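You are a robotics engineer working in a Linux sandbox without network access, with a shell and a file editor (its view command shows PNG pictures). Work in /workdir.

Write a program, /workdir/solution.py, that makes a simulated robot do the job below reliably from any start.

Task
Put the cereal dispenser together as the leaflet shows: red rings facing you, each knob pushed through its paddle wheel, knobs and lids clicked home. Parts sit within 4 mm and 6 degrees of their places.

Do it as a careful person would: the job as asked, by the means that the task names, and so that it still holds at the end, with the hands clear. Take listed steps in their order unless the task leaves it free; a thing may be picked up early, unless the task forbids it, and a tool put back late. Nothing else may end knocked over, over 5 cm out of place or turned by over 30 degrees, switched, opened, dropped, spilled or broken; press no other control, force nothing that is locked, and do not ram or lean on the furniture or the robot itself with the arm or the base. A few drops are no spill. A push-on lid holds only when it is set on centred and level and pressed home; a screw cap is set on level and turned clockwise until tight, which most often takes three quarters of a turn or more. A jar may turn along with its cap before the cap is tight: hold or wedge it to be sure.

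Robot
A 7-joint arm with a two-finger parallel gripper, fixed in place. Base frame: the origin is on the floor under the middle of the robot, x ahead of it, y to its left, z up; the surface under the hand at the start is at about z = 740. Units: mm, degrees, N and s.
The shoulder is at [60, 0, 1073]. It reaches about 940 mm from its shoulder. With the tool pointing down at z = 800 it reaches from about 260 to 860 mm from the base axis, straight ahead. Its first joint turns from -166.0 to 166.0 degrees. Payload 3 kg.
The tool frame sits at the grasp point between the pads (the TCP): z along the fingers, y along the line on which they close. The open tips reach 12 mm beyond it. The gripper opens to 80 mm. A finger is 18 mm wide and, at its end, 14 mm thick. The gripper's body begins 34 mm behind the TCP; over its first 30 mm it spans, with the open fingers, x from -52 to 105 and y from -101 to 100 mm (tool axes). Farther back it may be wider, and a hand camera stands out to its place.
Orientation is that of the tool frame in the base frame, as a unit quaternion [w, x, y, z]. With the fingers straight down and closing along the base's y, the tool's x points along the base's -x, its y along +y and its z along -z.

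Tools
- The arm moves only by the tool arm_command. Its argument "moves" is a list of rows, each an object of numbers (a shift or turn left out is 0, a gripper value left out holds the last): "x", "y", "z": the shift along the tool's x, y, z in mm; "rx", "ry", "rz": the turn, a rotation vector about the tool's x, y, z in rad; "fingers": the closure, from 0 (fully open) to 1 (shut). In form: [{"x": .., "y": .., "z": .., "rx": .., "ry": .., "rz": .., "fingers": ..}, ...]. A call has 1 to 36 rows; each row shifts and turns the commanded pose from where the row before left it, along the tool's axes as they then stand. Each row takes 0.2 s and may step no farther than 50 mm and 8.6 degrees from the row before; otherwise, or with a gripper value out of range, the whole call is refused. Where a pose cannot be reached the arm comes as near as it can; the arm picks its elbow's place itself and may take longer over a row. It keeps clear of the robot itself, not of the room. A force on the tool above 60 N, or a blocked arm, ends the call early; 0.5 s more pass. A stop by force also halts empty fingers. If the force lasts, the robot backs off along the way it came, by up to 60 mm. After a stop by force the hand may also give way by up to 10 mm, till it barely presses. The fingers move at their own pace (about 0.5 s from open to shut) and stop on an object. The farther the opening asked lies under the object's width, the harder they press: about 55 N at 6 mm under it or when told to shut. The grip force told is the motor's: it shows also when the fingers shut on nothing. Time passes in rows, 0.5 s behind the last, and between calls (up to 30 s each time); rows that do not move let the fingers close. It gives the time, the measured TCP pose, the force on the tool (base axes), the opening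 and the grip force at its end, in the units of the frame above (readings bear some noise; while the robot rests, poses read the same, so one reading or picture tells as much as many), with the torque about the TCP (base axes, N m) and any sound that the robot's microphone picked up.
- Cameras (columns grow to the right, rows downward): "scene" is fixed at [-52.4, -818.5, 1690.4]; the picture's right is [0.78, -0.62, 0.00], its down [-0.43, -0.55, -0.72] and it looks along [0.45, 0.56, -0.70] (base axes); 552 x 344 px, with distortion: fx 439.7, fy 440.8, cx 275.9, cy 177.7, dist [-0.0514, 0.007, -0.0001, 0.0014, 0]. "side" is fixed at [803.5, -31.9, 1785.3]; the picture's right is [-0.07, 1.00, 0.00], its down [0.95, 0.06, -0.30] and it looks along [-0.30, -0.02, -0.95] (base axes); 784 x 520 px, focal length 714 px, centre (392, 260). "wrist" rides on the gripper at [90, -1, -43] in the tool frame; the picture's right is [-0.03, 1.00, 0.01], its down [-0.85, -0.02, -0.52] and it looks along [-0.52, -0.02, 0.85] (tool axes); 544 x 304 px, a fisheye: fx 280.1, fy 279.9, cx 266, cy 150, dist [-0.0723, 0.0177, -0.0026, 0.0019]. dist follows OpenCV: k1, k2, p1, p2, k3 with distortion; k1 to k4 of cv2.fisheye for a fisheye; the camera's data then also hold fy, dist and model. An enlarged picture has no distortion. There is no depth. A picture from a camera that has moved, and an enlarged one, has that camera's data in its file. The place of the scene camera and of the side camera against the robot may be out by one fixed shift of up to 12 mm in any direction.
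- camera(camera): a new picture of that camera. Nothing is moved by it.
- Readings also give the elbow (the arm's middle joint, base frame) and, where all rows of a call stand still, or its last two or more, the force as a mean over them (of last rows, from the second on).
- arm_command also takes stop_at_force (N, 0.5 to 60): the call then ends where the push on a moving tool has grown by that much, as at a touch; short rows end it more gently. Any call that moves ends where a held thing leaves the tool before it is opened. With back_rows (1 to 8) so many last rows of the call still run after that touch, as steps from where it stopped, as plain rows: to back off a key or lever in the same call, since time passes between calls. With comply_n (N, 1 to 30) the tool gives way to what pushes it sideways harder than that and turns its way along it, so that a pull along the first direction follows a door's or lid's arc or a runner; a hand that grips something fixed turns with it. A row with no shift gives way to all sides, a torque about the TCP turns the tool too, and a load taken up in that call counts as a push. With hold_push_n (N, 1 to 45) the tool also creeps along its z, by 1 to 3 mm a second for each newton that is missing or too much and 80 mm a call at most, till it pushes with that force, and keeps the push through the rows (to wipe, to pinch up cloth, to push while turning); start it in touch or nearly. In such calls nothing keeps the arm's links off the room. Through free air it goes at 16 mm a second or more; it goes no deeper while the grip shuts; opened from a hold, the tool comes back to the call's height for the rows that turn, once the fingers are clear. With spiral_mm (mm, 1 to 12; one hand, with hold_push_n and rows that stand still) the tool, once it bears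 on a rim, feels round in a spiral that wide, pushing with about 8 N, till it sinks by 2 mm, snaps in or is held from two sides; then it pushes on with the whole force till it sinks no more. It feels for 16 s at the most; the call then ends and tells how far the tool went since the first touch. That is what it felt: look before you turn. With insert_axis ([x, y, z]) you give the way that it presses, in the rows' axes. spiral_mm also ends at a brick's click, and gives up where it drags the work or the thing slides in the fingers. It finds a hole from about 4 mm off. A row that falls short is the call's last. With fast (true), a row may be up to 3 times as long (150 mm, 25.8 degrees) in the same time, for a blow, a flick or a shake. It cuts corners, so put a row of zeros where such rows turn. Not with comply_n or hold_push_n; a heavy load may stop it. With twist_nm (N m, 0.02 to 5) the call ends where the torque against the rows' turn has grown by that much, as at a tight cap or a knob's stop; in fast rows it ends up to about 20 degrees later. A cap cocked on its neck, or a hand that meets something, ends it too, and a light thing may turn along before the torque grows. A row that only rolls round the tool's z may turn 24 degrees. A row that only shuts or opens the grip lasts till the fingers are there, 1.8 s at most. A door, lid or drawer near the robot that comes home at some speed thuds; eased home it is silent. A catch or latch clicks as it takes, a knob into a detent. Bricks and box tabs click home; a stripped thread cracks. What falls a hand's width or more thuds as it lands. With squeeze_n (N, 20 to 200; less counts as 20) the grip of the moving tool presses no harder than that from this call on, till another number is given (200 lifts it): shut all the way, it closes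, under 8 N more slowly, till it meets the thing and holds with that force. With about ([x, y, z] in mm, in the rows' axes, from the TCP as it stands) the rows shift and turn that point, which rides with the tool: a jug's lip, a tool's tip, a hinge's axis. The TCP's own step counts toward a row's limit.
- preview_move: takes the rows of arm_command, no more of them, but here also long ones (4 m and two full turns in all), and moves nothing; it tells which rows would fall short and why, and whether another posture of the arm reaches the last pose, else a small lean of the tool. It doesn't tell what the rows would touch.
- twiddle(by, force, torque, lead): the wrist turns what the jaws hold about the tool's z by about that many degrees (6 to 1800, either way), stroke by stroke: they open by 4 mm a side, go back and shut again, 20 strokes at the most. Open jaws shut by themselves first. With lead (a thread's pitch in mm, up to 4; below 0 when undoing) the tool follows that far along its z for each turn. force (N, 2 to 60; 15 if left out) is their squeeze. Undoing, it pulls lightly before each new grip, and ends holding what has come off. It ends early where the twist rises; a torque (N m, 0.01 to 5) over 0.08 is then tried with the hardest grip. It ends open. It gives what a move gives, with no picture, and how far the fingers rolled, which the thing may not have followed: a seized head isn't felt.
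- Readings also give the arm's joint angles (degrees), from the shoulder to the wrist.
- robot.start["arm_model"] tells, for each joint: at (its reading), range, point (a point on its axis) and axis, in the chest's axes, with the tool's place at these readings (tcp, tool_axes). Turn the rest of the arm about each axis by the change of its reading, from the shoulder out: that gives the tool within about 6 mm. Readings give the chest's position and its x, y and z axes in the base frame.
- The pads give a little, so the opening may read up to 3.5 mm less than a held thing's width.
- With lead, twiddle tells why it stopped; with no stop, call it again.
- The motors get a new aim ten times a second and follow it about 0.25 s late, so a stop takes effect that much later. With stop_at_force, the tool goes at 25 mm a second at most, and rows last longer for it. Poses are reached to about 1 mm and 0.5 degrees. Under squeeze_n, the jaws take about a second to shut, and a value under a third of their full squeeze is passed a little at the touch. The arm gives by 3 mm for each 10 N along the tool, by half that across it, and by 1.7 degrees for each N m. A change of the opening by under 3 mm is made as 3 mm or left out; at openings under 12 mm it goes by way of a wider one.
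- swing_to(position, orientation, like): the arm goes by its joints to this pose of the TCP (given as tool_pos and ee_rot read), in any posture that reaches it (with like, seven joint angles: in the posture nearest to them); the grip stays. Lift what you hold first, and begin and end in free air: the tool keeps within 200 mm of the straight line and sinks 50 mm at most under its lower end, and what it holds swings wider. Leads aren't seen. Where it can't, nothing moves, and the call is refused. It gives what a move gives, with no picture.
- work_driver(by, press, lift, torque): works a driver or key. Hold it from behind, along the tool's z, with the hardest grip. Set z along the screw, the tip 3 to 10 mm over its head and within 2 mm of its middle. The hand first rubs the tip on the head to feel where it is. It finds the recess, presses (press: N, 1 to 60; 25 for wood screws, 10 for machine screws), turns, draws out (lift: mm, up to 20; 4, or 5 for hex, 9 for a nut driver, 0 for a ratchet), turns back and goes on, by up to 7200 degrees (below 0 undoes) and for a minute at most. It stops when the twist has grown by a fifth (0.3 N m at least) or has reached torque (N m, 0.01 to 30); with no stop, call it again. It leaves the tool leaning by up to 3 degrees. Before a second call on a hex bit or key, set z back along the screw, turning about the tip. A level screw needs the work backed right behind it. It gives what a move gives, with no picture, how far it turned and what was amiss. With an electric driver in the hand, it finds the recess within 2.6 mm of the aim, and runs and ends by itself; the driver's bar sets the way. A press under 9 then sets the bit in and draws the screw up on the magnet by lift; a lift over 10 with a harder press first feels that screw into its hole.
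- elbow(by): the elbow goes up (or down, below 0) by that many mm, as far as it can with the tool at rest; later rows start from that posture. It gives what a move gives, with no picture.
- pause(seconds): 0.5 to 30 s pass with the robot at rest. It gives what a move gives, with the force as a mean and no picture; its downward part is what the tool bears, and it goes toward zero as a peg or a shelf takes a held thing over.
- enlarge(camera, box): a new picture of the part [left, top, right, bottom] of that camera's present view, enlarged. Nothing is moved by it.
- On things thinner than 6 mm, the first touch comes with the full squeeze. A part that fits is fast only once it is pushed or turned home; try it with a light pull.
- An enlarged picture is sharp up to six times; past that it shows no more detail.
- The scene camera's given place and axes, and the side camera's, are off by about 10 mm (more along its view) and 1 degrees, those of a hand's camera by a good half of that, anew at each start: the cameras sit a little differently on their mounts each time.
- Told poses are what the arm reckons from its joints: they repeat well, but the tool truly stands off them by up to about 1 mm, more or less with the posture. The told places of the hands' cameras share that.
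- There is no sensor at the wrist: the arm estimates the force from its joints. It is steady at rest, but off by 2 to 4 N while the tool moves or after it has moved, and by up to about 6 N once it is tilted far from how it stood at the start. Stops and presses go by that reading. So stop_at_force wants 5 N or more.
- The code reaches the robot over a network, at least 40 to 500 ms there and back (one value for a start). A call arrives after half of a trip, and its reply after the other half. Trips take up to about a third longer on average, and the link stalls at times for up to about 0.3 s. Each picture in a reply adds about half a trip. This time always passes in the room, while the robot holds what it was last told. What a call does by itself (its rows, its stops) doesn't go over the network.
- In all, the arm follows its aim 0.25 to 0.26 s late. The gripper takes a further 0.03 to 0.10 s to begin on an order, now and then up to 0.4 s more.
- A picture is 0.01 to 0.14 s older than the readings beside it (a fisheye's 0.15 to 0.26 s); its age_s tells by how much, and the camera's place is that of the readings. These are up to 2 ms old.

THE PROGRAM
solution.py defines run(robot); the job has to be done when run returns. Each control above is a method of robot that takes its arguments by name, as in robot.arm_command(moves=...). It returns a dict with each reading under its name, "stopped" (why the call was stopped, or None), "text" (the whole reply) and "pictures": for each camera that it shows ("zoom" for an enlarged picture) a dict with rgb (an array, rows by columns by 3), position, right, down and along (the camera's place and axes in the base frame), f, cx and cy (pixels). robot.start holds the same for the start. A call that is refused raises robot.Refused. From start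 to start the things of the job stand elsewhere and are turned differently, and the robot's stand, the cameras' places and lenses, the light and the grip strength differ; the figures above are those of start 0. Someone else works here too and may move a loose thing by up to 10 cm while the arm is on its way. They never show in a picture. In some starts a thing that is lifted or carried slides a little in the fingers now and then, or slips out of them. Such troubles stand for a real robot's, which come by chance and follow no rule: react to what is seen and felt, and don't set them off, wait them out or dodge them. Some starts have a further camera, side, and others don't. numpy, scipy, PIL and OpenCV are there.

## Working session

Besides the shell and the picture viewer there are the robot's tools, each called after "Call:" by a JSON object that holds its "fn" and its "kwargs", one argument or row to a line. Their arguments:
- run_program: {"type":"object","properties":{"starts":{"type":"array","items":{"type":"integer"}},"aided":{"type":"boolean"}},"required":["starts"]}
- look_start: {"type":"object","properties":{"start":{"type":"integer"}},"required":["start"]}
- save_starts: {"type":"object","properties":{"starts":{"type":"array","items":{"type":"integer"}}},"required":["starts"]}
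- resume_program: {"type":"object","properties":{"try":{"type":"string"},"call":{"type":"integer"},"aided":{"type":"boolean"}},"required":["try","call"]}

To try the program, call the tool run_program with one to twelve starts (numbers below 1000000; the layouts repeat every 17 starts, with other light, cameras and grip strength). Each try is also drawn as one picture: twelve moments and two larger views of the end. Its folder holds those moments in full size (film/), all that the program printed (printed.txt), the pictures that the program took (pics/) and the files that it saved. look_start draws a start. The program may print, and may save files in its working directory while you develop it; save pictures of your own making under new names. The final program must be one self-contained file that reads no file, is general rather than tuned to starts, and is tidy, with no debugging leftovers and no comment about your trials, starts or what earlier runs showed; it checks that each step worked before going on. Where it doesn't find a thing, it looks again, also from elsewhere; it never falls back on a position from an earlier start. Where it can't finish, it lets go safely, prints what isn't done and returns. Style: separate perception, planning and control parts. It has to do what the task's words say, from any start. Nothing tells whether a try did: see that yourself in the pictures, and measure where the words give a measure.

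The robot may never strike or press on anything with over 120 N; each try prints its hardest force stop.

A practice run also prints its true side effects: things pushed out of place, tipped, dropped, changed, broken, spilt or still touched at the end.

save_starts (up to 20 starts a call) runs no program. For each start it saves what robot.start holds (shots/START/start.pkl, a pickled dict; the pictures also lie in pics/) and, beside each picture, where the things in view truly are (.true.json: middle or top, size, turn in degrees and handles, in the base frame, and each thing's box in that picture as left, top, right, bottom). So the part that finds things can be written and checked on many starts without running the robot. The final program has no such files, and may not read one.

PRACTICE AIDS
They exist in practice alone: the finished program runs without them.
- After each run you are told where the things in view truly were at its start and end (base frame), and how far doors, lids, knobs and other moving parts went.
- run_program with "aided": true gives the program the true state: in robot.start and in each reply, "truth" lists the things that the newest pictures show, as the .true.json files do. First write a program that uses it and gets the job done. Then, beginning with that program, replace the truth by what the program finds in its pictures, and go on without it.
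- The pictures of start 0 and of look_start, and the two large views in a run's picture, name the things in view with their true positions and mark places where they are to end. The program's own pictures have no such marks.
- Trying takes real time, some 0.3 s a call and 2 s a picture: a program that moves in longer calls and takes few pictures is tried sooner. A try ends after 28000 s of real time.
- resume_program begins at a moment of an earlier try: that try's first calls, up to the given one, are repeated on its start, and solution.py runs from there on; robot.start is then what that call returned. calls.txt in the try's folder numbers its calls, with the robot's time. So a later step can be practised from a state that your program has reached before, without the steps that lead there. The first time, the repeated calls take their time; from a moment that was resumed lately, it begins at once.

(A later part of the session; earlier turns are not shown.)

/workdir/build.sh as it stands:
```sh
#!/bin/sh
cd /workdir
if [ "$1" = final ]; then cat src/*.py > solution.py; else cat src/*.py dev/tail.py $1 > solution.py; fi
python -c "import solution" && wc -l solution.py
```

```bash
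cd /workdir && cat src/h_kinematics.py src/i_planner.py
```

```text
# ======================================================================================================
# Planning
# ======================================================================================================

def hand(position, yaw=0.0, pitch=0.0):
    """A tool pose with the fingers down. The camera trails the heading yaw; pitch swings the tips ahead."""
    return upright(position, yaw) @ turn("y", 180 - pitch)


def sweep(one, other, step):
    """The postures, so many degrees apart at most, through which the joints go from one to the other."""
    return np.linspace(one, other, 2 + int(np.abs(other - one).max() / step))


class Kinematics:
    """The arm's joints: where they put the tool, and a posture with the elbow up for a pose."""

    def __init__(self, reading):
        model = reading["arm_model"]
        chest = pose(reading["chest position"], np.transpose(reading["chest axes"]))
        self.zero = np.array(model["at"])
        self.points = carry(chest, model["point"])
        self.axes = unit(np.array(model["axis"]) @ chest[:3, :3].T)
        self.tool = chest @ pose(model["tcp"], np.transpose(model["tool_axes"]))
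        self.low, self.high = np.transpose(model["range"]) + np.array([[5], [-5]])
        self.low[1:4], self.high[2:4] = (-62, -55, 36), (55, 169)  # the elbow stays up, neither stretched nor folded

    def forward(self, joints):
        """The tool's pose, and a point and the direction of each joint's axis."""
        link, points, axes = np.eye(4), [], []
        for point, axis, angle in zip(self.points, self.axes, joints - self.zero):
            points.append(carry(link, point))
            axes.append(link[:3, :3] @ axis)
            spin = cv2.Rodrigues(axis * np.radians(angle))[0]
            link = link @ pose(point - spin @ point, spin)
        return link @ self.tool, np.array(points), np.array(axes)

    def posture(self, target):
        """Joint angles that reach the pose, or None."""
        azimuth = bearing(target[:3, 3] - self.points[0])
        middle = (self.low[6] + self.high[6]) / 2
        roll = middle + wrap(azimuth - bearing(target[:3, 1]) + 90 - middle)
        easy = np.clip([azimuth, 10, 0, 115, 0, 55, roll], self.low + 1, self.high - 1)
        pull = np.array([0.002, 0.002, 0.03, 0.002, 0.01, 0.002, 0.002])

        def misses(joints):
            tool = self.forward(joints)[0]
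            twist = cv2.Rodrigues(tool[:3, :3] @ target[:3, :3].T)[0].ravel()
            return np.r_[tool[:3, 3] - target[:3, 3], 200 * twist, pull * (joints - easy)]

        def slopes(joints):
            tool, points, axes = self.forward(joints)
            return np.r_[np.radians(np.c_[np.cross(axes, tool[:3, 3] - points), 200 * axes].T), np.diag(pull)]

        for swivel in (0, 80, -80):
            guess = easy + swivel * np.array([0, 0, 0, 0, 1, 0, 0])
            guess[6] = np.clip(middle + wrap(roll - swivel - middle), self.low[6] + 1, self.high[6] - 1)
            best = least_squares(misses, guess, slopes, (self.low, self.high), ftol=1e-3, max_nfev=50)
            if norm(best.fun[:6]) < 1.0:
                return best.x
            if best.x[3] < self.low[3] + 2:
                break
        return None

    def forearm(self, joints):
        """Balls that cover the forearm and the wrist: their middles and radii."""
        _, points, axes = self.forward(joints)
        wrist, along, across = points[5], axes[4], axes[5]
        last = points[6] + axes[6] * ((wrist - points[6]) @ axes[6])
        middles = [wrist, wrist + 78 * across, wrist + 80 * across - 75 * along, wrist + 45 * across - 150 * along,
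                   wrist - 230 * along, last - 35 * axes[6], last + 25 * axes[6], last + 70 * axes[6]]
        return np.array(middles), np.array([55, 55, 45, 55, 60, 52, 52, 48])


SURVEY_HEIGHT = 410  # of the camera over the table; the hand then passes over everything on it
BACK = shift(z=-40)  # from a grip to where the fingers are clear of the part
HOVER = 45  # from that much higher still, the part is in the middle of the picture


@dataclass(eq=False)
class Grip:
    tool: np.ndarray  # the tool's pose in the part's frame
    width: float  # of the part between the pads
    opening: float  # of the fingers before and after
    drop: float  # how far over its seat the part is let go, where the fingers cannot follow it


@dataclass
class Stroke:
    """A push with the fingertips."""
    tools: list  # the poses through which the tool goes
    opening: float
    outcome: np.ndarray  # about where the part will then lie
    drag: np.ndarray = None  # the way along which the tips then draw the part that they bear on


def grips(kind, scale, for_fitting):
    """The ways to hold a part. There are more of them for only moving it about the table or turning it over."""
    def grip(spot, yaw, pitch, width, drop=0.0, play=11.0):
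        return Grip(hand(scale * np.array(spot), yaw, pitch), scale * width, min(80, scale * width + play), drop)

    others = []
    if kind is STAND:  # by the bridge between its holes
        fitting = [grip((6, 0, 108), yaw, 0, 75) for yaw in (0, 180)]
    elif kind is TRAY:  # by a side wall, short of the shelf, and so low that its weight does not pry the pads apart
        ways = [grip((x, y, (14.5 + abs(pitch) / 11) / scale), 0, pitch, 2.7, play=20)
                for (x, pitch), y in product(((-28, 10), (-38, 0), (-40, -8), (0, -30)), (-98.6, 98.6))]
        fitting, others = ways[:6], ways[6:]
    elif kind is CHUTE:  # across two walls
        fitting = [grip((0, 0, 49), 0, pitch, 56) for pitch in (0, 18, -18, 34, -36)]
        others = [grip((side * x, 0, z), 0, side * pitch, 56) for side in (-1, 1)
                  for x, z, pitch in ((-12, 48, 30), (-12, 48, 60), (-12, 40, 90), (-16, 28, 118), (-16, 26, 152))]
        others.append(grip((0, 0, 25), 0, 180, 56))
    elif kind is WHEEL:  # by its two ends, or by the rim of one
        fitting = [grip((0, 0, 21), 90, 0, 46, drop=6)]
        fitting += [grip((x, 0, 1), 0, pitch, 45, drop=26 + abs(pitch) / 6)
                    for x, pitch in ((-19, 0), (-19, 18), (-19, 32), (19, -25))]
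        others = [grip((-19, 0, 0), 0, pitch, 45) for pitch in (65, 90)]
    elif kind is KNOB:  # by the wing's ends, with the camera over the shaft
        height = 13.8 / scale - 7.8  # the tips must not graze the table as they shut
        fitting = [grip((2, 0, height), 180, 0, 41.5)]
        others = [grip((x, 0, height + abs(pitch) / 10), yaw, pitch, width) for (x, width), (yaw, pitch) in
                  product(((2, 41.5), (33, 7.9)), ((0, 0), (0, -15), (0, -30), (180, 0)))]
    elif kind is HOPPER:  # by a wall, toward the corner over which the hand leans; else by its neck or skirt
        fitting = [grip((np.clip(-0.45 * pitch, -14, 14), y, min(125, 117 + abs(pitch) / 3)), 0, pitch, 2.9, play=14)
                   for y, pitch in product((-41.4, 41.4), (0, 13, -13, 24, -24, 35, -35, 45, -45))]
        others = [grip((-20 * side, 0, 21.5 + pitch / 36), 0, side * pitch, 53)
                  for side, pitch in product((-1, 1), (65, 90, 115))]
        others += [grip((x, 0, 4), 0, pitch, 64.4) for x, pitch in ((0, 180), (-20, 140), (20, -125))]
        others += [grip((-21, y, 130), 0, 43, 2.9, play=14) for y in (-41.4, 41.4)]
    else:  # a lid, by its handle
        fitting = [grip((0, 0, 27 + abs(pitch) / 12), yaw, pitch, 22.4)
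                   for yaw, pitch in product((0, 45), (0, 18, -20, -32))]
    return fitting if for_fitting else [replace(way, drop=0) for way in fitting] + others


def awkwardness(tool, joints):
    """How far the hand is from hanging straight down with its camera toward the robot, and the arm from plain."""
    yaw = wrap(bearing(tool[:3, 1]) - 90 - bearing(tool[:3, 3]))
    return (180 - lean(tool)) / 15 + abs(yaw) / 90 + (abs(joints[2]) + abs(joints[4])) / 20


def strain(place):
    """How far a place on the table is from where the arm works with ease."""
    reach = norm(place[:2, 3])
    return abs(reach - 520) / 3 + 2 * max(420 - reach, 0)


def cheapest(rated):
    """Of some plans, each with its cost before it, the best one that can be done; or None."""
    cost, plan = min(rated, key=itemgetter(0), default=(np.inf, None))
    return plan if cost < np.inf else None


class Planner:
    """Chooses grips, viewpoints and routes that the arm reaches and that keep clear of the work."""

    def __init__(self, reading, scene, vision):
        self.kinematics, self.scene, self.vision = Kinematics(reading), scene, vision
        self.tried = []  # tool poses that were used before, so that a second attempt differs from the first
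        self.barred = []  # tool poses that the arm turned out not to reach
        self.body = np.concatenate([lattice(low, high, 16) for low, high in (
            ((-26, -102, -110), (26, 102, -34)), ((-52, -45, -110), (33, 45, -34)), ((-32, -75, -110), (32, 75, -34)))])
        self.camera = np.r_[lattice((-18, -24, -30), (20, 24, 14), 16), lattice((-55, -20, -90), (20, 20, -30), 25)]

    def arm_balls(self, joints):
        """The tool's pose, and the middles and radii of balls that cover the hand, its camera and the forearm."""
        tool = self.kinematics.forward(joints)[0]
        middles, radii = self.kinematics.forearm(joints)
        points = carry(tool, np.r_[self.body, self.camera + self.vision.mount[:3, 3]])
        return tool, np.r_[points, middles], np.r_[np.zeros(len(points)), radii]

    def room(self, joints, opening, part, in_hand=None):
        """The least distance from the arm and its load to the work. The fingers are free to touch the part."""
        tool, middles, radii = self.arm_balls(joints)
        if in_hand is not None:
            load = self.scene.bulk(part.kind, tool @ in_hand)
            middles, radii = np.r_[middles, load], np.r_[radii, np.zeros(len(load))]
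        fingers = [carry(tool @ place, FINGER_BULK.triangles[:, 0]) for place in finger_places(opening)]
        return min(self.scene.distance(np.concatenate(fingers), part).min(),
                   (np.minimum(self.scene.distance(middles, part), middles[:, 2] - self.scene.table) - radii).min())

    def wall_room(self, joints):
        _, middles, radii = self.arm_balls(joints)
        return (self.scene.wall_gap(middles) - radii).min()

    def above(self, tool, height):
        """The pose that much higher and its joint angles, drawn toward the middle of the arm's reach if need be."""
        outward = unit(tool[:3, 3] * (1, 1, 0)) * np.sign(550 - norm(tool[:2, 3]))
        for drawn in (0, 25, 50, 90, 140):
            raised = pose(height * UP + min(drawn, height) * outward) @ tool
            joints = self.kinematics.posture(raised)
            if joints is not None and self.wall_room(joints) > 3:
                return raised, joints
        return None, None

    def cost(self, tool, opening, part):
        """What speaks against coming to this pose and leaving it again; infinite if that cannot be done."""
        if lean(tool) < 114 or abs(tool[2, 1]) > 0.42 or any(max(gap(tool, other)) < 12 for other in self.barred):
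            return np.inf
        joints = self.kinematics.posture(tool)
        if joints is None or abs(joints[2]) > 25:
            return np.inf
        room = min(self.room(joints, opening, part), self.wall_room(joints) - 4)
        ways = map(self.kinematics.posture, (shift(z=HOVER) @ tool, tool @ BACK))
        if room < 1 or any(way is None or self.room(way, opening, part) < 1 for way in ways):
            return np.inf
        middles, radii = self.kinematics.forearm(joints)
        wander = 3 * (abs(joints[2]) - 6)  # an elbow that stands aside drifts farther in straight moves
        if (self.scene.distance(middles, part) - radii).min() < wander or self.above(tool @ BACK, HOVER)[0] is None:
            return np.inf
        overhang = self.scene.overhang(self.arm_balls(joints)[1]).max()
        repeats = sum(max(gap(tool, other)) < 8 for other in self.tried)
        return awkwardness(tool, joints) + max(0, 16 - room) / 3 + max(0, overhang - 30) / 30 + 2 * repeats

    def takings(self, parts, for_fitting):
        """The ways to take up one of some like parts: the cost, the part, the grip and the spin that it is under."""
        kind = parts[0].kind
        ways = [(self.cost(part.pose @ spun @ grip.tool, grip.opening, part), part, grip, spun)
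                for part, grip, spun in product(parts, grips(kind, self.scene.scale, for_fitting), kind.spins)]
        return [way for way in ways if way[0] < np.inf]

    def plan(self, takings, goal, spins_after):
        """Which part to take to the goal, by which grip, and how it is then turned there; or None."""
        plans, giving = [], {}
        for taking, part, grip, spun in takings:
            for spin in spins_after(spun):
                key = part, grip, id(spin)
                if key not in giving:
                    tool = shift(z=grip.drop) @ goal @ spin @ grip.tool
                    giving[key] = self.cost(tool, grip.opening, part) + grip.drop / 8
                plans.append((taking + giving[key], (part, replace(grip, tool=spun @ grip.tool), spin @ inv(spun))))
        return cheapest(plans)

    def plan_fitting(self, parts, seat):
        """A plan for one of some like parts. A chute has to stand, so that its ring is known, and keeps its front."""
        kind, takings = parts[0].kind, self.takings(parts, True)
        if kind is CHUTE:
            return self.plan([way for way in takings if lean(way[1].pose) < 45], seat, lambda spun: [spun])
        return self.plan(takings, seat, lambda _: [spin for spin in kind.spins if lean(spin) < 1])

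    def moves(self, part, lies, count):
        """Plans, each with its goal, for putting the part down in these lies at so many of the best free spots."""
        def demerit(spot):
            room = scene.distance(spot[None, :3, 3], part)[0]
            return strain(spot) - min(room, 140) - 1.5 * min(scene.depth(spot), 150)

        def free_goals(lie, spot):
            yaws = [*(bearing(spot[:, 3]) - 25 - np.arange(0, lie.symmetry, 45)), heading(spot)]
            goals = [scene.laid(lie, spot[:, 3], yaw) for yaw in yaws if lie.steady]
            return [goal for goal in goals if scene.room_for(part, goal) > margin]

        scene, takings = self.scene, self.takings([part], False) if lies else []
        margin = 8 if part.kind is TRAY else 25
        for lie in lies:
            free = filter(None, (free_goals(lie, spot) for spot in sorted(scene.spots, key=demerit)))
            for goal in chain(*islice(free, count)):
                if plan := self.plan(takings, goal, lambda _: part.kind.spins):
                    yield plan, goal

    def plan_making_room(self, wanted, seat):
        """A move that sets a fallen part up, or frees a hemmed-in one: it or a neighbour goes where another was."""
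        def lies_from(part, as_it_is):
            return part.kind.lies[:part.kind.lies.index(scene.lie_of(part)[0]) + as_it_is]

        scene, fallback = self.scene, None
        gaps = {part: scene.distance_to(part, scene.bulk(wanted.kind, wanted.pose)).min() - (part is wanted)
                for part in scene.parts if part.side is None}
        for part in sorted((part for part in gaps if gaps[part] < 120), key=gaps.get):
            for plan, goal in self.moves(part, lies_from(part, True), 6):
                if not fallback and scene.room_for(part, goal) > gaps[part] + 25 and gaps[part] < 60:
                    fallback = plan, goal
                origin, part.pose = part.pose, goal
                helps = self.plan_fitting([wanted], seat) or any(self.moves(wanted, lies_from(wanted, False), 2))
                part.pose = origin
                if helps:
                    return plan, goal
        return fallback

    def plan_tipping(self, lid):
        """A stroke for a lid that lies on its handle, where it is too wide to grip; or None.

        A tilted lid is lifted over its low edge. Without room for that it is pressed level, from where it can be
        dragged away or pressed down at a better edge.
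        """
        def pressing(frame, *path):
            ways = [Stroke([frame @ hand((x * scene.scale, 0, z * scene.scale + 13), yaw) for x, z in path],
                           0, lid.pose) for yaw in range(0, 360, 90)]
            return cheapest((self.cost(way.tools[-1], 0, lid), way) for way in ways)

        scene, (lie, lying) = self.scene, self.scene.lie_of(lid)
        tilted = lie is LID.lies[1]
        levelling = pressing(lying, (-20, 62), (-20, 34)) if tilted else None
        rated = [(30, levelling)]
        for yaw, pitch in product((0, 180, 90, -90), (50, 42, 34)):
            floor = upright(lying[:3, 3], heading(lying) + yaw)
            hinge = floor @ shift(28.3 * scene.scale)
            tips = [carry(turn("y", angle), (-radius * scene.scale, 0, 0))
                    for angle, radius in np.linspace((22, 69), (112, 79), 9)]
            lift = Stroke([hinge @ hand(tip, 180, -pitch) @ shift(-9, 0, -11) for tip in tips], 0,
                          hinge @ shift(55 * scene.scale))
            stroke = pressing(floor, (28, 42), (55, 17)) if not tilted else levelling if yaw else lift
            if stroke and scene.room_for(lid, lift.outcome) > 3:
                cost = max(self.cost(lift.tools[end], 0, lid) for end in (0, -1)) + (50 - pitch) / 3
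                rated.append((cost + scene.off_spots(lift.outcome) / 20 + 5 * (stroke is not lift), stroke))
        return cheapest(rated)

    def plan_toppling(self, knob):
        """A stroke that lays a knob flat, which stands on its wing, toward the side with more room; or None."""
        scene, rated, heights = self.scene, [], self.scene.bulk(KNOB, knob.pose)[:, 2]
        for side, yaw in product((1, -1), range(0, 360, 90)):
            floor = upright((*knob.pose[:2, 3], heights.min()), bearing(side * knob.pose[:3, 2]))
            tools = [floor @ hand((x, 0, np.ptp(heights) - 5), yaw) for x in (-30, 18)]
            outcome = floor @ shift(8, 0, 8) @ turn("y", 90) @ inv(floor) @ knob.pose
            room = min(scene.room_for(knob, shift(z=6) @ outcome), 60)
            cost = max(self.cost(tool, 0, knob) for tool in tools) - room / 4 + 8 * (room == 0)
            rated.append((cost + strain(outcome) / 8, Stroke(tools, 0, outcome)))
        return cheapest(rated)

    def plan_dragging(self, part):
        """A stroke that bears on a low part, which cannot be gripped where it lies, and draws it into the open."""
        def demerit(drag):
            place = pose(drag) @ part.pose
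            if any(scene.room_for(part, pose(share * drag) @ part.pose) <= 0 for share in (0.4, 0.7, 1)):
                return np.inf
            return (strain(place) - min(scene.room_for(part, place), 140) + scene.off_spots(place) / 2) / 8

        scene, rated = self.scene, []
        middle, top = scene.middle(part), scene.top(part)
        drags = sorted(((demerit(drag), drag) for drag in circle(90, 0, 16)), key=itemgetter(0))[:3]
        for yaw, pitch in product(range(0, 360, 30), (0, 15, -15, 30, 45)) if top < scene.table + 100 else ():
            tools = [hand((*middle[:2], z), yaw, pitch) for z in (top + 20, max(scene.table + 14, top - 18))]
            if (cost := self.cost(tools[1], 0, part)) < np.inf:
                rated += [(worth + max(cost, self.cost(pose(drag) @ tools[1], 0, part)),
                           Stroke(tools, 0, pose(drag) @ part.pose, drag)) for worth, drag in drags]
        return cheapest(rated)

    def is_free(self, tool, opening):
        joints = self.kinematics.posture(tool)
        if joints is None or self.wall_room(joints) < 25:
            return False
        return self.room(joints, opening, self.scene.held, self.scene.in_hand) > 25

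    def viewpoint(self, point, yaw, slant, height):
        """A pose with the camera at that height over the table, looking at the point along yaw and slanted."""
        mount, outward = self.vision.mount, bearing(point)
        tilt = np.degrees(np.arctan2(-mount[0, 2], mount[2, 2]))
        easy_slant = np.degrees(np.arctan2(norm(point[:2]) - 420, height))
        for easing, rise in product(np.linspace(0, 1, 9), (0, 60, 120)):
            tool = hand((0, 0, 0), yaw + easing * wrap(outward - yaw), slant + easing * (easy_slant - slant) - tilt)
            camera = tool @ mount
            distance = (point[2] - self.scene.table - height - rise) / camera[2, 2]
            tool[:3, 3] = point - carry(camera, (0, 0, distance))
            if norm((tool @ mount)[:2, 3]) > 295 and self.is_free(tool, 80):
                return tool
        return None

    def view_past_load(self, target, tool, opening):
        """A pose from which the held part hides little of the target, with a free level way to above the given one."""
        scene, mount, rated = self.scene, self.vision.mount, []
        blockers = [(FINGER_BULK, inv(mount) @ place) for place in finger_places(opening)]
        blockers.append((scene.held.kind.shape, scene.sized(inv(mount) @ scene.in_hand)))
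        for offset in product(range(-140, 141, 35), range(-140, 141, 35), (55, 95, 135)):
            seen = scene.sized(inv(pose(offset) @ tool @ mount) @ target.pose)
            share = Sight(self.vision.whole, target.kind.shape, None, blockers).share_in_view(seen)
            rated.append((share - (norm(offset) / 260) ** 2, pose(offset) @ tool))
        for _, view in sorted(rated, key=itemgetter(0), reverse=True):
            ends = [self.kinematics.posture(end) for end in (view, shift(z=view[2, 3] - tool[2, 3]) @ tool)]
            if ends[1] is not None and self.is_free(view, opening) and self.room_between(*ends, opening) > 10:
                return view
        raise Setback(f"the {target.kind.name} cannot be seen from anywhere")

    def inboard(self, tool, joints):
        """The pose and joint angles, drawn in from the wall and from behind the kit, so that the hand can swing."""
        scene = self.scene
        behind = scene.behind_kit(tool) - 50 if scene.held or tool[2, 3] < scene.table + 340 else 0
        lacking = np.maximum((behind, 200 - scene.wall_gap(tool[:3, 3]), 0), 0)
        drawn = pose(-scene.wall[:3, :3] @ lacking) @ tool
        posture = self.kinematics.posture(drawn) if lacking.any() else None
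        return (tool, joints) if posture is None else (drawn, posture)

    def room_between(self, one, other, opening):
        """The least distance to the work on the way from one posture to the other; less what a long swing may stray."""
        return min(self.room(joints, opening, self.scene.held, self.scene.in_hand)
                   - 0.6 * np.abs(joints - [one, other])[:, :4].max(1).min() for joints in sweep(one, other, 3))

    def can_swing(self, one, other, opening, margin):
        return (min(map(self.wall_room, sweep(one, other, 3))) > margin - 7
                and self.room_between(one, other, opening) > margin)

    def unwinding(self, tool, joints, opening):
        """A higher pose and its plain posture, to which an arm with its elbow wound aside can swing; or None."""
        margin = min(16, self.room(joints, opening, self.scene.held, self.scene.in_hand) - 3)
        for height, yaw in product((60, 130, 200, 280), (0, 35, -35, 70, -70, 120, -120, 180)):
            raised, posture = self.above(upright(tool[:3, 3], yaw) @ pose(axes=tool[:3, :3]), height)
            if raised is not None and abs(posture[2]) < 8 and self.can_swing(joints, posture, opening, max(margin, 2)):
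                return raised, posture
        return None

    def climb(self, tool, joints, height, opening):
        """The pose that much higher and its joint angles. If there is room, a load goes in from the table's edge."""
        inward = np.clip(170 - self.scene.depth(tool), 0, height) * self.scene.wall[:3, 0]
        for share in (1, 0.5) if self.scene.held and norm(inward) > 10 else ():
            raised, posture = self.above(pose(share * inward) @ tool, height)
            if raised is not None and self.can_swing(joints, posture, opening, 22):
                return raised, posture
        return self.above(tool, height)

    def route(self, start, joints, target, opening):
        """Four poses with their joint angles: above the start, before and after the swing, and above the target."""
        for height in min(start[2, 3], target[2, 3]) + np.arange(0, 480, 30):
            rise = height - start[2, 3]
            first = self.climb(start, joints, rise, opening) if rise > 1 else (start, joints)
            last = self.above(target, max(0, height - target[2, 3]))
            if first[0] is None or last[0] is None:
                continue
            before, after = self.inboard(*first), self.inboard(*last)
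            if (self.can_swing(before[1], after[1], opening, 22)
                    and self.room_between(first[1], before[1], opening) > 22
                    and self.room_between(after[1], last[1], opening) > 22):
                return first, before, after, last
        raise Setback("there is no free way for the arm")
```

```bash
cd /workdir && ./build.sh final && head -40 solution.py && grep -n "open(\|pickle\|imwrite\|truth" solution.py | head
```

```text
2031 solution.py
"""Puts the cereal dispenser together: stand, tray, chutes, paddle wheels, knobs, hoppers, lids.

The file has five parts: geometry and part models, perception, planning, control, and the job itself.
Units are mm, degrees and N. A pose is a 4 x 4 matrix in the base frame unless its name says otherwise.
"""
from collections import Counter
from contextlib import suppress
from dataclasses import dataclass, replace
from functools import partial
from itertools import chain, islice, product
from operator import itemgetter

import cv2
import numpy as np
from numpy.linalg import inv, norm
from scipy.optimize import least_squares
from scipy.spatial import ConvexHull
from scipy.spatial.transform import Rotation

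# ======================================================================================================
# Geometry
# ======================================================================================================

UP = np.array([0.0, 0.0, 1.0])


def pose(position=(0, 0, 0), axes=None):
    matrix = np.eye(4)
    matrix[:3, 3] = position
    if axes is not None:
        matrix[:3, :3] = axes
    return matrix


def shift(x=0.0, y=0.0, z=0.0):
    return pose((x, y, z))


def turn(axis, degrees):
    return pose(axes=Rotation.from_euler(axis, degrees, degrees=True).as_matrix())
```

Call:
{"fn": "run_program", "kwargs": {
  "starts": [243,244,245,246,247,248,249,250,251,252,253,254]
}}

```text
start 243: the program ran to its end; ended at 873 s after 495 calls; force stops 1, the hardest at 60 N; side effects: none; picture: runs/072_start243/film.png
truly, at the start (base frame, mm): dispenser stand middle [624.0, 184.0, 798.0], turned -90.0 degrees; crumb tray middle [369.0, 113.0, 747.0], turned -76.0 degrees; chute middle [304.0, 290.0, 769.0], turned -50.0 degrees; paddle wheel middle [408.0, 449.0, 769.0], turned 81.0 degrees; clear hopper middle [525.0, 412.0, 809.0], turned -94.0 degrees; chute middle [274.0, 451.0, 769.0], turned -58.0 degrees; paddle wheel middle [395.0, 366.0, 769.0], turned 81.0 degrees; clear hopper middle [648.0, 411.0, 809.0], turned 4.0 degrees; wing knob middle [374.0, -68.0, 746.0], turned -106.0 degrees; square lid middle [662.0, -55.0, 756.0], turned -162.0 degrees; wing knob middle [468.0, -211.0, 746.0], turned -79.0 degrees; square lid middle [623.0, -204.0, 756.0], turned -174.0 degrees; wheel rest middle [402.0, 408.0, 745.0], turned -99.0 degrees
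truly, at the end (base frame, mm): dispenser stand middle [624.0, 184.0, 798.0], turned -90.0 degrees; crumb tray middle [613.0, 183.0, 764.0], turned -90.0 degrees; chute middle [627.0, 125.0, 869.0], turned -90.0 degrees; paddle wheel middle [628.0, 242.0, 887.0], turned 89.0 degrees; clear hopper middle [627.0, 124.0, 964.0], turned -90.0 degrees; chute middle [627.0, 242.0, 869.0], turned -91.0 degrees; paddle wheel middle [627.0, 125.0, 887.0], turned 90.0 degrees; clear hopper middle [626.0, 241.0, 964.0], turned -91.0 degrees; wing knob middle [608.0, 125.0, 887.0], turned -90.0 degrees; square lid middle [627.0, 124.0, 1045.0], turned -90.0 degrees; wing knob middle [608.0, 242.0, 887.0], turned -91.0 degrees; square lid middle [626.0, 241.0, 1045.0], turned -91.0 degrees
The dispenser is put together.

start 244: the program ran to its end; ended at 821 s after 493 calls; force stops 0; side effects: none; picture: runs/072_start244/film.png
truly, at the start (base frame, mm): dispenser stand middle [701.0, -6.0, 788.0], turned -99.0 degrees; crumb tray middle [521.0, 13.0, 743.0], turned -72.0 degrees; chute middle [498.0, 170.0, 763.0], turned -74.0 degrees; paddle wheel middle [600.0, 409.0, 763.0], turned 102.0 degrees; clear hopper middle [866.0, 278.0, 798.0], turned -139.0 degrees; chute middle [484.0, 317.0, 763.0], turned -91.0 degrees; paddle wheel middle [609.0, 334.0, 763.0], turned 99.0 degrees; clear hopper middle [698.0, 351.0, 798.0], turned 102.0 degrees; wing knob middle [466.0, -126.0, 742.0], turned -79.0 degrees; square lid middle [702.0, -242.0, 750.0], turned 125.0 degrees; wing knob middle [459.0, -241.0, 742.0], turned -67.0 degrees; square lid middle [592.0, -194.0, 750.0], turned 167.0 degrees; wheel rest middle [608.0, 372.0, 741.0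], turned -78.0 degrees
truly, at the end (base frame, mm): dispenser stand middle [703.0, -6.0, 788.0], turned -99.0 degrees; crumb tray middle [693.0, -5.0, 758.0], turned -99.0 degrees; chute middle [697.0, -58.0, 852.0], turned -99.0 degrees; paddle wheel middle [714.0, 45.0, 867.0], turned 81.0 degrees; clear hopper middle [713.0, 45.0, 936.0], turned 171.0 degrees; chute middle [714.0, 45.0, 852.0], turned -99.0 degrees; paddle wheel middle [698.0, -58.0, 867.0], turned 81.0 degrees; clear hopper middle [696.0, -58.0, 936.0], turned 81.0 degrees; wing knob middle [697.0, 48.0, 868.0], turned -99.0 degrees; square lid middle [696.0, -58.0, 1008.0], turned 171.0 degrees; wing knob middle [680.0, -55.0, 868.0], turned -99.0 degrees; square lid middle [713.0, 45.0, 1008.0], turned 171.0 degrees
The dispenser is put together.

start 245: the program ran to its end; ended at 1308 s after 661 calls; force stops 0; side effects: none; picture: runs/072_start245/film.png
truly, at the start (base frame, mm): dispenser stand middle [736.0, 99.0, 804.0], turned -107.0 degrees; crumb tray middle [542.0, 179.0, 753.0], turned -98.0 degrees; chute middle [546.0, 341.0, 775.0], turned -88.0 degrees; paddle wheel middle [727.0, 382.0, 775.0], turned 58.0 degrees; clear hopper middle [894.0, 298.0, 815.0], turned 8.0 degrees; chute middle [584.0, 488.0, 775.0], turned -96.0 degrees; paddle wheel middle [681.0, 310.0, 775.0], turned 58.0 degrees; clear hopper middle [798.0, 494.0, 815.0], turned 159.0 degrees; wing knob middle [517.0, -5.0, 752.0], turned -117.0 degrees; square lid middle [757.0, -226.0, 761.0], turned 165.0 degrees; wing knob middle [501.0, -131.0, 752.0], turned -97.0 degrees; square lid middle [634.0, -158.0, 761.0], turned -89.0 degrees; wheel rest middle [704.0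, 346.0, 750.0], turned -122.0 degrees
truly, at the end (base frame, mm): dispenser stand middle [736.0, 99.0, 804.0], turned -107.0 degrees; crumb tray middle [726.0, 103.0, 770.0], turned -107.0 degrees; chute middle [721.0, 41.0, 876.0], turned -107.0 degrees; paddle wheel middle [722.0, 41.0, 894.0], turned 73.0 degrees; clear hopper middle [721.0, 41.0, 972.0], turned -17.0 degrees; chute middle [757.0, 155.0, 876.0], turned -107.0 degrees; paddle wheel middle [757.0, 154.0, 894.0], turned 73.0 degrees; clear hopper middle [757.0, 155.0, 972.0], turned 72.0 degrees; wing knob middle [738.0, 160.0, 894.0], turned -107.0 degrees; square lid middle [721.0, 41.0, 1054.0], turned 163.0 degrees; wing knob middle [703.0, 47.0, 894.0], turned -107.0 degrees; square lid middle [757.0, 155.0, 1054.0], turned -109.0 degrees
Setback: the chute slipped out of the fingers.
Setback: the chute is not where it was.
The dispenser is put together.

start 246: the program ran to its end; ended at 1105 s after 639 calls; force stops 2, the hardest at 66 N; side effects: none; picture: runs/072_start246/film.png
truly, at the start (base frame, mm): dispenser stand middle [564.0, 233.0, 793.0], turned -81.0 degrees; crumb tray middle [380.0, 252.0, 741.0], turned -86.0 degrees; chute middle [273.0, 449.0, 764.0], turned -77.0 degrees; paddle wheel middle [395.0, 522.0, 764.0], turned 97.0 degrees; clear hopper middle [758.0, 535.0, 804.0], turned -175.0 degrees; chute middle [336.0, 637.0, 764.0], turned -81.0 degrees; paddle wheel middle [405.0, 437.0, 764.0], turned 97.0 degrees; clear hopper middle [526.0, 621.0, 804.0], turned -4.0 degrees; wing knob middle [403.0, 80.0, 740.0], turned -41.0 degrees; square lid middle [670.0, 3.0, 750.0], turned 98.0 degrees; wing knob middle [477.0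, 11.0, 740.0], turned -63.0 degrees; square lid middle [532.0, -50.0, 750.0], turned -133.0 degrees; wheel rest middle [400.0, 480.0, 739.0], turned -83.0 degrees
truly, at the end (base frame, mm): dispenser stand middle [573.0, 234.0, 793.0], turned -79.0 degrees; crumb tray middle [562.0, 232.0, 759.0], turned -79.0 degrees; chute middle [586.0, 176.0, 865.0], turned -79.0 degrees; paddle wheel middle [587.0, 176.0, 883.0], turned 101.0 degrees; clear hopper middle [564.0, 293.0, 962.0], turned 100.0 degrees; chute middle [564.0, 294.0, 865.0], turned -80.0 degrees; paddle wheel middle [565.0, 294.0, 883.0], turned 100.0 degrees; clear hopper middle [586.0, 176.0, 962.0], turned -77.0 degrees; wing knob middle [567.0, 172.0, 883.0], turned -79.0 degrees; square lid middle [586.0, 176.0, 1044.0], turned -168.0 degrees; wing knob middle [545.0, 290.0, 883.0], turned -80.0 degrees; square lid middle [564.0, 293.0, 1044.0], turned -80.0 degrees
Setback: the fingers missed the crumb tray.
The dispenser is put together.

start 247: the program ran to its end; ended at 791 s after 482 calls; force stops 0; side effects: none; picture: runs/072_start247/film.png
truly, at the start (base frame, mm): dispenser stand middle [550.0, 95.0, 803.0], turned -78.0 degrees; crumb tray middle [375.0, 49.0, 758.0], turned -78.0 degrees; chute middle [339.0, 262.0, 777.0], turned -64.0 degrees; paddle wheel middle [433.0, 368.0, 778.0], turned 101.0 degrees; clear hopper middle [623.0, 310.0, 813.0], turned 162.0 degrees; chute middle [322.0, 428.0, 777.0], turned -83.0 degrees; paddle wheel middle [447.0, 295.0, 778.0], turned 101.0 degrees; clear hopper middle [552.0, 431.0, 813.0], turned 84.0 degrees; wing knob middle [414.0, -93.0, 757.0], turned -87.0 degrees; square lid middle [551.0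, -104.0, 765.0], turned -21.0 degrees; wing knob middle [373.0, -164.0, 757.0], turned -82.0 degrees; square lid middle [442.0, -251.0, 765.0], turned 54.0 degrees; wheel rest middle [440.0, 331.0, 756.0], turned -79.0 degrees
truly, at the end (base frame, mm): dispenser stand middle [552.0, 95.0, 803.0], turned -78.0 degrees; crumb tray middle [542.0, 92.0, 773.0], turned 102.0 degrees; chute middle [565.0, 45.0, 866.0], turned -78.0 degrees; paddle wheel middle [544.0, 147.0, 882.0], turned 102.0 degrees; clear hopper middle [565.0, 44.0, 951.0], turned 102.0 degrees; chute middle [543.0, 147.0, 866.0], turned -78.0 degrees; paddle wheel middle [566.0, 45.0, 882.0], turned -78.0 degrees; clear hopper middle [544.0, 146.0, 951.0], turned 12.0 degrees; wing knob middle [527.0, 143.0, 882.0], turned -78.0 degrees; square lid middle [565.0, 44.0, 1023.0], turned 12.0 degrees; wing knob middle [549.0, 41.0, 882.0], turned -78.0 degrees; square lid middle [544.0, 146.0, 1023.0], turned 102.0 degrees
The dispenser is put together.

start 248: the program ran to its end; ended at 1341 s after 843 calls; force stops 0; side effects: none; picture: runs/072_start248/film.png
truly, at the start (base frame, mm): dispenser stand middle [672.0, 229.0, 803.0], turned -121.0 degrees; crumb tray middle [440.0, 263.0, 753.0], turned -64.0 degrees; chute middle [497.0, 478.0, 774.0], turned -92.0 degrees; paddle wheel middle [565.0, 563.0, 774.0], turned 136.0 degrees; clear hopper middle [436.0, 633.0, 813.0], turned -60.0 degrees; chute middle [364.0, 477.0, 774.0], turned -76.0 degrees; paddle wheel middle [624.0, 505.0, 774.0], turned -44.0 degrees; clear hopper middle [737.0, 494.0, 813.0], turned 84.0 degrees; wing knob middle [479.0, 70.0, 752.0], turned -94.0 degrees; square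 lid middle [746.0, -14.0, 761.0], turned -18.0 degrees; wing knob middle [582.0, -26.0, 752.0], turned -100.0 degrees; square lid middle [509.0, -116.0, 761.0], turned 160.0 degrees; wheel rest middle [595.0, 534.0, 750.0], turned -44.0 degrees
truly, at the end (base frame, mm): dispenser stand middle [673.0, 229.0, 803.0], turned -120.0 degrees; crumb tray middle [663.0, 234.0, 769.0], turned -120.0 degrees; chute middle [646.0, 178.0, 872.0], turned -121.0 degrees; paddle wheel middle [647.0, 177.0, 890.0], turned 59.0 degrees; clear hopper middle [646.0, 177.0, 966.0], turned -121.0 degrees; chute middle [704.0, 277.0, 872.0], turned -120.0 degrees; paddle wheel middle [705.0, 277.0, 890.0], turned 60.0 degrees; clear hopper middle [703.0, 277.0, 966.0], turned -30.0 degrees; wing knob middle [688.0, 287.0, 890.0], turned -120.0 degrees; square lid middle [646.0, 177.0, 1045.0], turned 59.0 degrees; wing knob middle [630.0, 187.0, 890.0], turned 59.0 degrees; square lid middle [703.0, 277.0, 1045.0], turned -120.0 degrees
Setback: the chute is not where it was.
Setback: the chute slipped out of the fingers.
Setback: the paddle wheel slipped out of the fingers.
Setback: the wing knob slipped out of the fingers.
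Setback: the lid slipped out of the fingers.
The dispenser is put together.

start 249: the program ran to its end; ended at 909 s after 513 calls; force stops 0; side effects: none; picture: runs/072_start249/film.png
truly, at the start (base frame, mm): dispenser stand middle [654.0, -87.0, 791.0], turned -86.0 degrees; crumb tray middle [463.0, -18.0, 742.0], turned -104.0 degrees; chute middle [443.0, 167.0, 763.0], turned -98.0 degrees; paddle wheel middle [601.0, 260.0, 763.0], turned 66.0 degrees; clear hopper middle [777.0, 115.0, 801.0], turned 108.0 degrees; chute middle [504.0, 295.0, 763.0], turned -111.0 degrees; paddle wheel middle [568.0, 187.0, 763.0], turned 66.0 degrees; clear hopper middle [713.0, 281.0, 801.0], turned -100.0 degrees; wing knob middle [410.0, -167.0, 741.0], turned -64.0 degrees; square lid middle [626.0, -339.0, 750.0], turned 95.0 degrees; wing knob middle [494.0, -295.0, 741.0], turned -96.0 degrees; square lid middle [468.0, -388.0, 750.0], turned 155.0 degrees; wheel rest middle [585.0, 224.0, 739.0], turned -114.0 degrees
truly, at the end (base frame, mm): dispenser stand middle [655.0, -87.0, 791.0], turned -86.0 degrees; crumb tray middle [644.0, -86.0, 758.0], turned -86.0 degrees; chute middle [662.0, -143.0, 859.0], turned -86.0 degrees; paddle wheel middle [654.0, -30.0, 876.0], turned 95.0 degrees; clear hopper middle [662.0, -143.0, 950.0], turned 94.0 degrees; chute middle [653.0, -30.0, 859.0], turned -85.0 degrees; paddle wheel middle [663.0, -143.0, 876.0], turned -86.0 degrees; clear hopper middle [653.0, -31.0, 950.0], turned -175.0 degrees; wing knob middle [635.0, -31.0, 876.0], turned -85.0 degrees; square lid middle [662.0, -143.0, 1028.0], turned 94.0 degrees; wing knob middle [644.0, -145.0, 876.0], turned -86.0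 degrees; square lid middle [653.0, -31.0, 1028.0], turned -86.0 degrees
The dispenser is put together.

start 250: the program ran to its end; ended at 808 s after 471 calls; force stops 0; side effects: none; picture: runs/072_start250/film.png
truly, at the start (base frame, mm): dispenser stand middle [665.0, 16.0, 806.0], turned -83.0 degrees; crumb tray middle [488.0, 37.0, 759.0], turned -77.0 degrees; chute middle [409.0, 233.0, 779.0], turned -78.0 degrees; paddle wheel middle [515.0, 360.0, 779.0], turned -87.0 degrees; clear hopper middle [780.0, 223.0, 815.0], turned 30.0 degrees; chute middle [387.0, 397.0, 779.0], turned -97.0 degrees; paddle wheel middle [515.0, 282.0, 779.0], turned 90.0 degrees; clear hopper middle [694.0, 367.0, 815.0], turned 156.0 degrees; wing knob middle [446.0, -145.0, 758.0], turned -89.0 degrees; square lid middle [614.0, -189.0, 766.0], turned 47.0 degrees; wing knob middle [428.0, -233.0, 758.0], turned -102.0 degrees; square lid middle [422.0, -346.0, 766.0], turned 171.0 degrees; thumb nut middle [442.0, -436.0, 758.0], turned -121.0 degrees; thumb nut middle [507.0, -483.0, 758.0], turned -99.0 degrees
truly, at the end (base frame, mm): dispenser stand middle [666.0, 16.0, 806.0], turned -83.0 degrees; crumb tray middle [656.0, 16.0, 774.0], turned -83.0 degrees; chute middle [675.0, -37.0, 871.0], turned -83.0 degrees; paddle wheel middle [676.0, -37.0, 887.0], turned 97.0 degrees; clear hopper middle [675.0, -37.0, 959.0], turned 7.0 degrees; chute middle [662.0, 71.0, 871.0], turned -84.0 degrees; paddle wheel middle [663.0, 71.0, 887.0], turned -84.0 degrees; clear hopper middle [661.0, 70.0, 959.0], turned 97.0 degrees; wing knob middle [645.0, 69.0, 888.0], turned -84.0 degrees; square lid middle [661.0, 70.0, 1034.0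], turned 97.0 degrees; wing knob middle [658.0, -39.0, 888.0], turned -83.0 degrees; square lid middle [675.0, -37.0, 1034.0], turned -83.0 degrees
The dispenser is put together.

start 251: the program ran to its end; ended at 948 s after 542 calls; force stops 0; side effects: none; picture: runs/072_start251/film.png
truly, at the start (base frame, mm): dispenser stand middle [595.0, 79.0, 796.0], turned -96.0 degrees; crumb tray middle [415.0, 160.0, 746.0], turned -106.0 degrees; chute middle [381.0, 323.0, 768.0], turned -76.0 degrees; paddle wheel middle [546.0, 411.0, 768.0], turned 59.0 degrees; clear hopper middle [695.0, 354.0, 806.0], turned -107.0 degrees; chute middle [430.0, 454.0, 768.0], turned -70.0 degrees; paddle wheel middle [505.0, 341.0, 768.0], turned 59.0 degrees; clear hopper middle [695.0, 492.0, 806.0], turned -22.0 degrees; wing knob middle [428.0, -50.0, 745.0], turned -55.0 degrees; square lid middle [616.0, -175.0, 755.0], turned -155.0 degrees; wing knob middle [405.0, -146.0, 745.0], turned -82.0 degrees; square lid middle [420.0, -243.0, 755.0], turned 22.0 degrees; thumb nut middle [415.0, -361.0, 746.0], turned -95.0 degrees; thumb nut middle [330.0, -395.0, 746.0], turned -40.0 degrees; long roller middle [498.0, -426.0, 764.0], turned 93.0 degrees; axle keeper middle [336.0, -455.0, 755.0], turned -76.0 degrees
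truly, at the end (base frame, mm): dispenser stand middle [595.0, 79.0, 796.0], turned -96.0 degrees; crumb tray middle [584.0, 81.0, 763.0], turned -96.0 degrees; chute middle [592.0, 23.0, 864.0], turned -95.0 degrees; paddle wheel middle [604.0, 136.0, 881.0], turned 85.0 degrees; clear hopper middle [592.0, 23.0, 956.0], turned -95.0 degrees; chute middle [603.0, 136.0, 864.0], turned -95.0 degrees; paddle wheel middle [593.0, 22.0, 881.0], turned 85.0 degrees; clear hopper middle [602.0, 136.0, 956.0], turned -95.0 degrees; wing knob middle [574.0, 24.0, 881.0], turned -95.0 degrees; square lid middle [592.0, 23.0, 1033.0], turned -96.0 degrees; wing knob middle [585.0, 137.0, 881.0], turned -95.0 degrees; square lid middle [602.0, 136.0, 1033.0], turned 85.0 degrees
Setback: the lid is not where it was.
The dispenser is put together.

start 252: the program ran to its end; ended at 958 s after 505 calls; force stops 0; side effects: none; picture: runs/072_start252/film.png
truly, at the start (base frame, mm): dispenser stand middle [779.0, 70.0, 792.0], turned 107.0 degrees; crumb tray middle [591.0, 107.0, 746.0], turned -70.0 degrees; chute middle [468.0, 296.0, 766.0], turned -93.0 degrees; paddle wheel middle [576.0, 376.0, 766.0], turned 84.0 degrees; clear hopper middle [765.0, 296.0, 802.0], turned -28.0 degrees; chute middle [446.0, 381.0, 766.0], turned -128.0 degrees; paddle wheel middle [568.0, 300.0, 766.0], turned -97.0 degrees; clear hopper middle [749.0, 452.0, 802.0], turned 29.0 degrees; wing knob middle [569.0, -49.0, 745.0], turned -90.0 degrees; square lid middle [825.0, -149.0, 754.0], turned -71.0 degrees; wing knob middle [588.0, -152.0, 745.0], turned -78.0 degrees; square lid middle [699.0, -137.0, 754.0], turned -68.0 degrees; thumb nut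 middle [580.0, -373.0, 746.0], turned -39.0 degrees
truly, at the end (base frame, mm): dispenser stand middle [785.0, 72.0, 792.0], turned -73.0 degrees; crumb tray middle [776.0, 68.0, 761.0], turned -73.0 degrees; chute middle [803.0, 22.0, 857.0], turned -74.0 degrees; paddle wheel middle [803.0, 22.0, 873.0], turned -74.0 degrees; clear hopper middle [802.0, 21.0, 943.0], turned -73.0 degrees; chute middle [773.0, 124.0, 857.0], turned -73.0 degrees; paddle wheel middle [773.0, 124.0, 873.0], turned 107.0 degrees; clear hopper middle [772.0, 123.0, 943.0], turned -74.0 degrees; wing knob middle [756.0, 119.0, 873.0], turned -73.0 degrees; square lid middle [802.0, 21.0, 1016.0], turned -73.0 degrees; wing knob middle [786.0, 17.0, 873.0], turned -74.0 degrees; square lid middle [772.0, 123.0, 1016.0], turned 16.0 degrees
The dispenser is put together.

start 253: the program ran to its end; ended at 1642 s after 957 calls; force stops 0; side effects: none; picture: runs/072_start253/film.png
truly, at the start (base frame, mm): dispenser stand middle [521.0, 123.0, 803.0], turned 99.0 degrees; crumb tray middle [364.0, 135.0, 758.0], turned -85.0 degrees; chute middle [352.0, 370.0, 778.0], turned -66.0 degrees; paddle wheel middle [452.0, 414.0, 778.0], turned -101.0 degrees; clear hopper middle [559.0, 398.0, 812.0], turned -69.0 degrees; chute middle [343.0, 496.0, 778.0], turned -54.0 degrees; paddle wheel middle [437.0, 341.0, 778.0], turned 75.0 degrees; clear hopper middle [501.0, 535.0, 812.0], turned 89.0 degrees; wing knob middle [340.0, -6.0, 757.0], turned -71.0 degrees; square lid middle [545.0, -145.0, 765.0], turned -49.0 degrees; wing knob middle [393.0, -105.0, 757.0], turned -108.0 degrees; square lid middle [387.0, -227.0, 765.0], turned -131.0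 degrees; wheel rest middle [444.0, 377.0, 756.0], turned -101.0 degrees
truly, at the end (base frame, mm): dispenser stand middle [474.0, 125.0, 803.0], turned -82.0 degrees; crumb tray middle [464.0, 124.0, 773.0], turned -82.0 degrees; chute middle [469.0, 177.0, 866.0], turned -83.0 degrees; paddle wheel middle [470.0, 177.0, 881.0], turned -83.0 degrees; clear hopper middle [484.0, 74.0, 950.0], turned -82.0 degrees; chute middle [484.0, 74.0, 866.0], turned -83.0 degrees; paddle wheel middle [485.0, 74.0, 882.0], turned 97.0 degrees; clear hopper middle [469.0, 176.0, 950.0], turned -83.0 degrees; wing knob middle [467.0, 71.0, 882.0], turned -83.0 degrees; square lid middle [469.0, 176.0, 1022.0], turned 7.0 degrees; wing knob middle [452.0, 175.0, 882.0], turned -83.0 degrees; square lid middle [484.0, 74.0, 1022.0], turned -83.0 degrees
Setback: the stand slipped out of the fingers.
Setback: the chute slipped out of the fingers.
The dispenser is put together.

start 254: the program ran to its end; ended at 872 s after 496 calls; force stops 1, the hardest at 60 N; side effects: none; picture: runs/072_start254/film.png
truly, at the start (base frame, mm): dispenser stand middle [563.0, -120.0, 802.0], turned -98.0 degrees; crumb tray middle [391.0, -66.0, 750.0], turned -91.0 degrees; chute middle [359.0, 114.0, 773.0], turned -103.0 degrees; paddle wheel middle [520.0, 216.0, 773.0], turned -125.0 degrees; clear hopper middle [655.0, 153.0, 813.0], turned -97.0 degrees; chute middle [380.0, 244.0, 773.0], turned -91.0 degrees; paddle wheel middle [469.0, 147.0, 773.0], turned -124.0 degrees; clear hopper middle [704.0, 285.0, 813.0], turned -23.0 degrees; wing knob middle [368.0, -232.0, 749.0], turned -102.0 degrees; square lid middle [563.0, -384.0, 758.0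], turned 170.0 degrees; wing knob middle [406.0, -310.0, 749.0], turned -90.0 degrees; square lid middle [359.0, -406.0, 758.0], turned -94.0 degrees; wheel rest middle [495.0, 181.0, 747.0], turned -126.0 degrees; leaflet middle [766.0, -327.0, 874.0], turned -100.0 degrees
truly, at the end (base frame, mm): dispenser stand middle [564.0, -120.0, 802.0], turned -98.0 degrees; crumb tray middle [553.0, -118.0, 767.0], turned -98.0 degrees; chute middle [575.0, -60.0, 875.0], turned -98.0 degrees; paddle wheel middle [575.0, -60.0, 893.0], turned -98.0 degrees; clear hopper middle [558.0, -180.0, 973.0], turned -96.0 degrees; chute middle [558.0, -181.0, 875.0], turned -96.0 degrees; paddle wheel middle [559.0, -181.0, 893.0], turned 84.0 degrees; clear hopper middle [574.0, -59.0, 973.0], turned -98.0 degrees; wing knob middle [555.0, -57.0, 894.0], turned -98.0 degrees; square lid middle [558.0, -180.0, 1056.0], turned 174.0 degrees; wing knob middle [539.0, -179.0, 894.0], turned -96.0 degrees; square lid middle [574.0, -59.0, 1056.0], turned -8.0 degrees
The dispenser is put together.
```

```bash
cd /workdir && ls runs/072_start246 | head; head -5 runs/072_start246/calls.txt | cut -c1-300; for r in 243 246 254; do echo == $r; grep -n -i "stop\|force" runs/072_start$r/calls.txt | grep -v stop_at_force | head -8 | cut -c1-250; done
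```

```text
calls.txt
film
film.png
pics
printed.txt
solution.py
1 1.2 s arm_command
2 4.4 s swing_to
3 5.6 s pause
4 5.8 s camera
5 7.7 s swing_to
== 243
== 246
== 254
```

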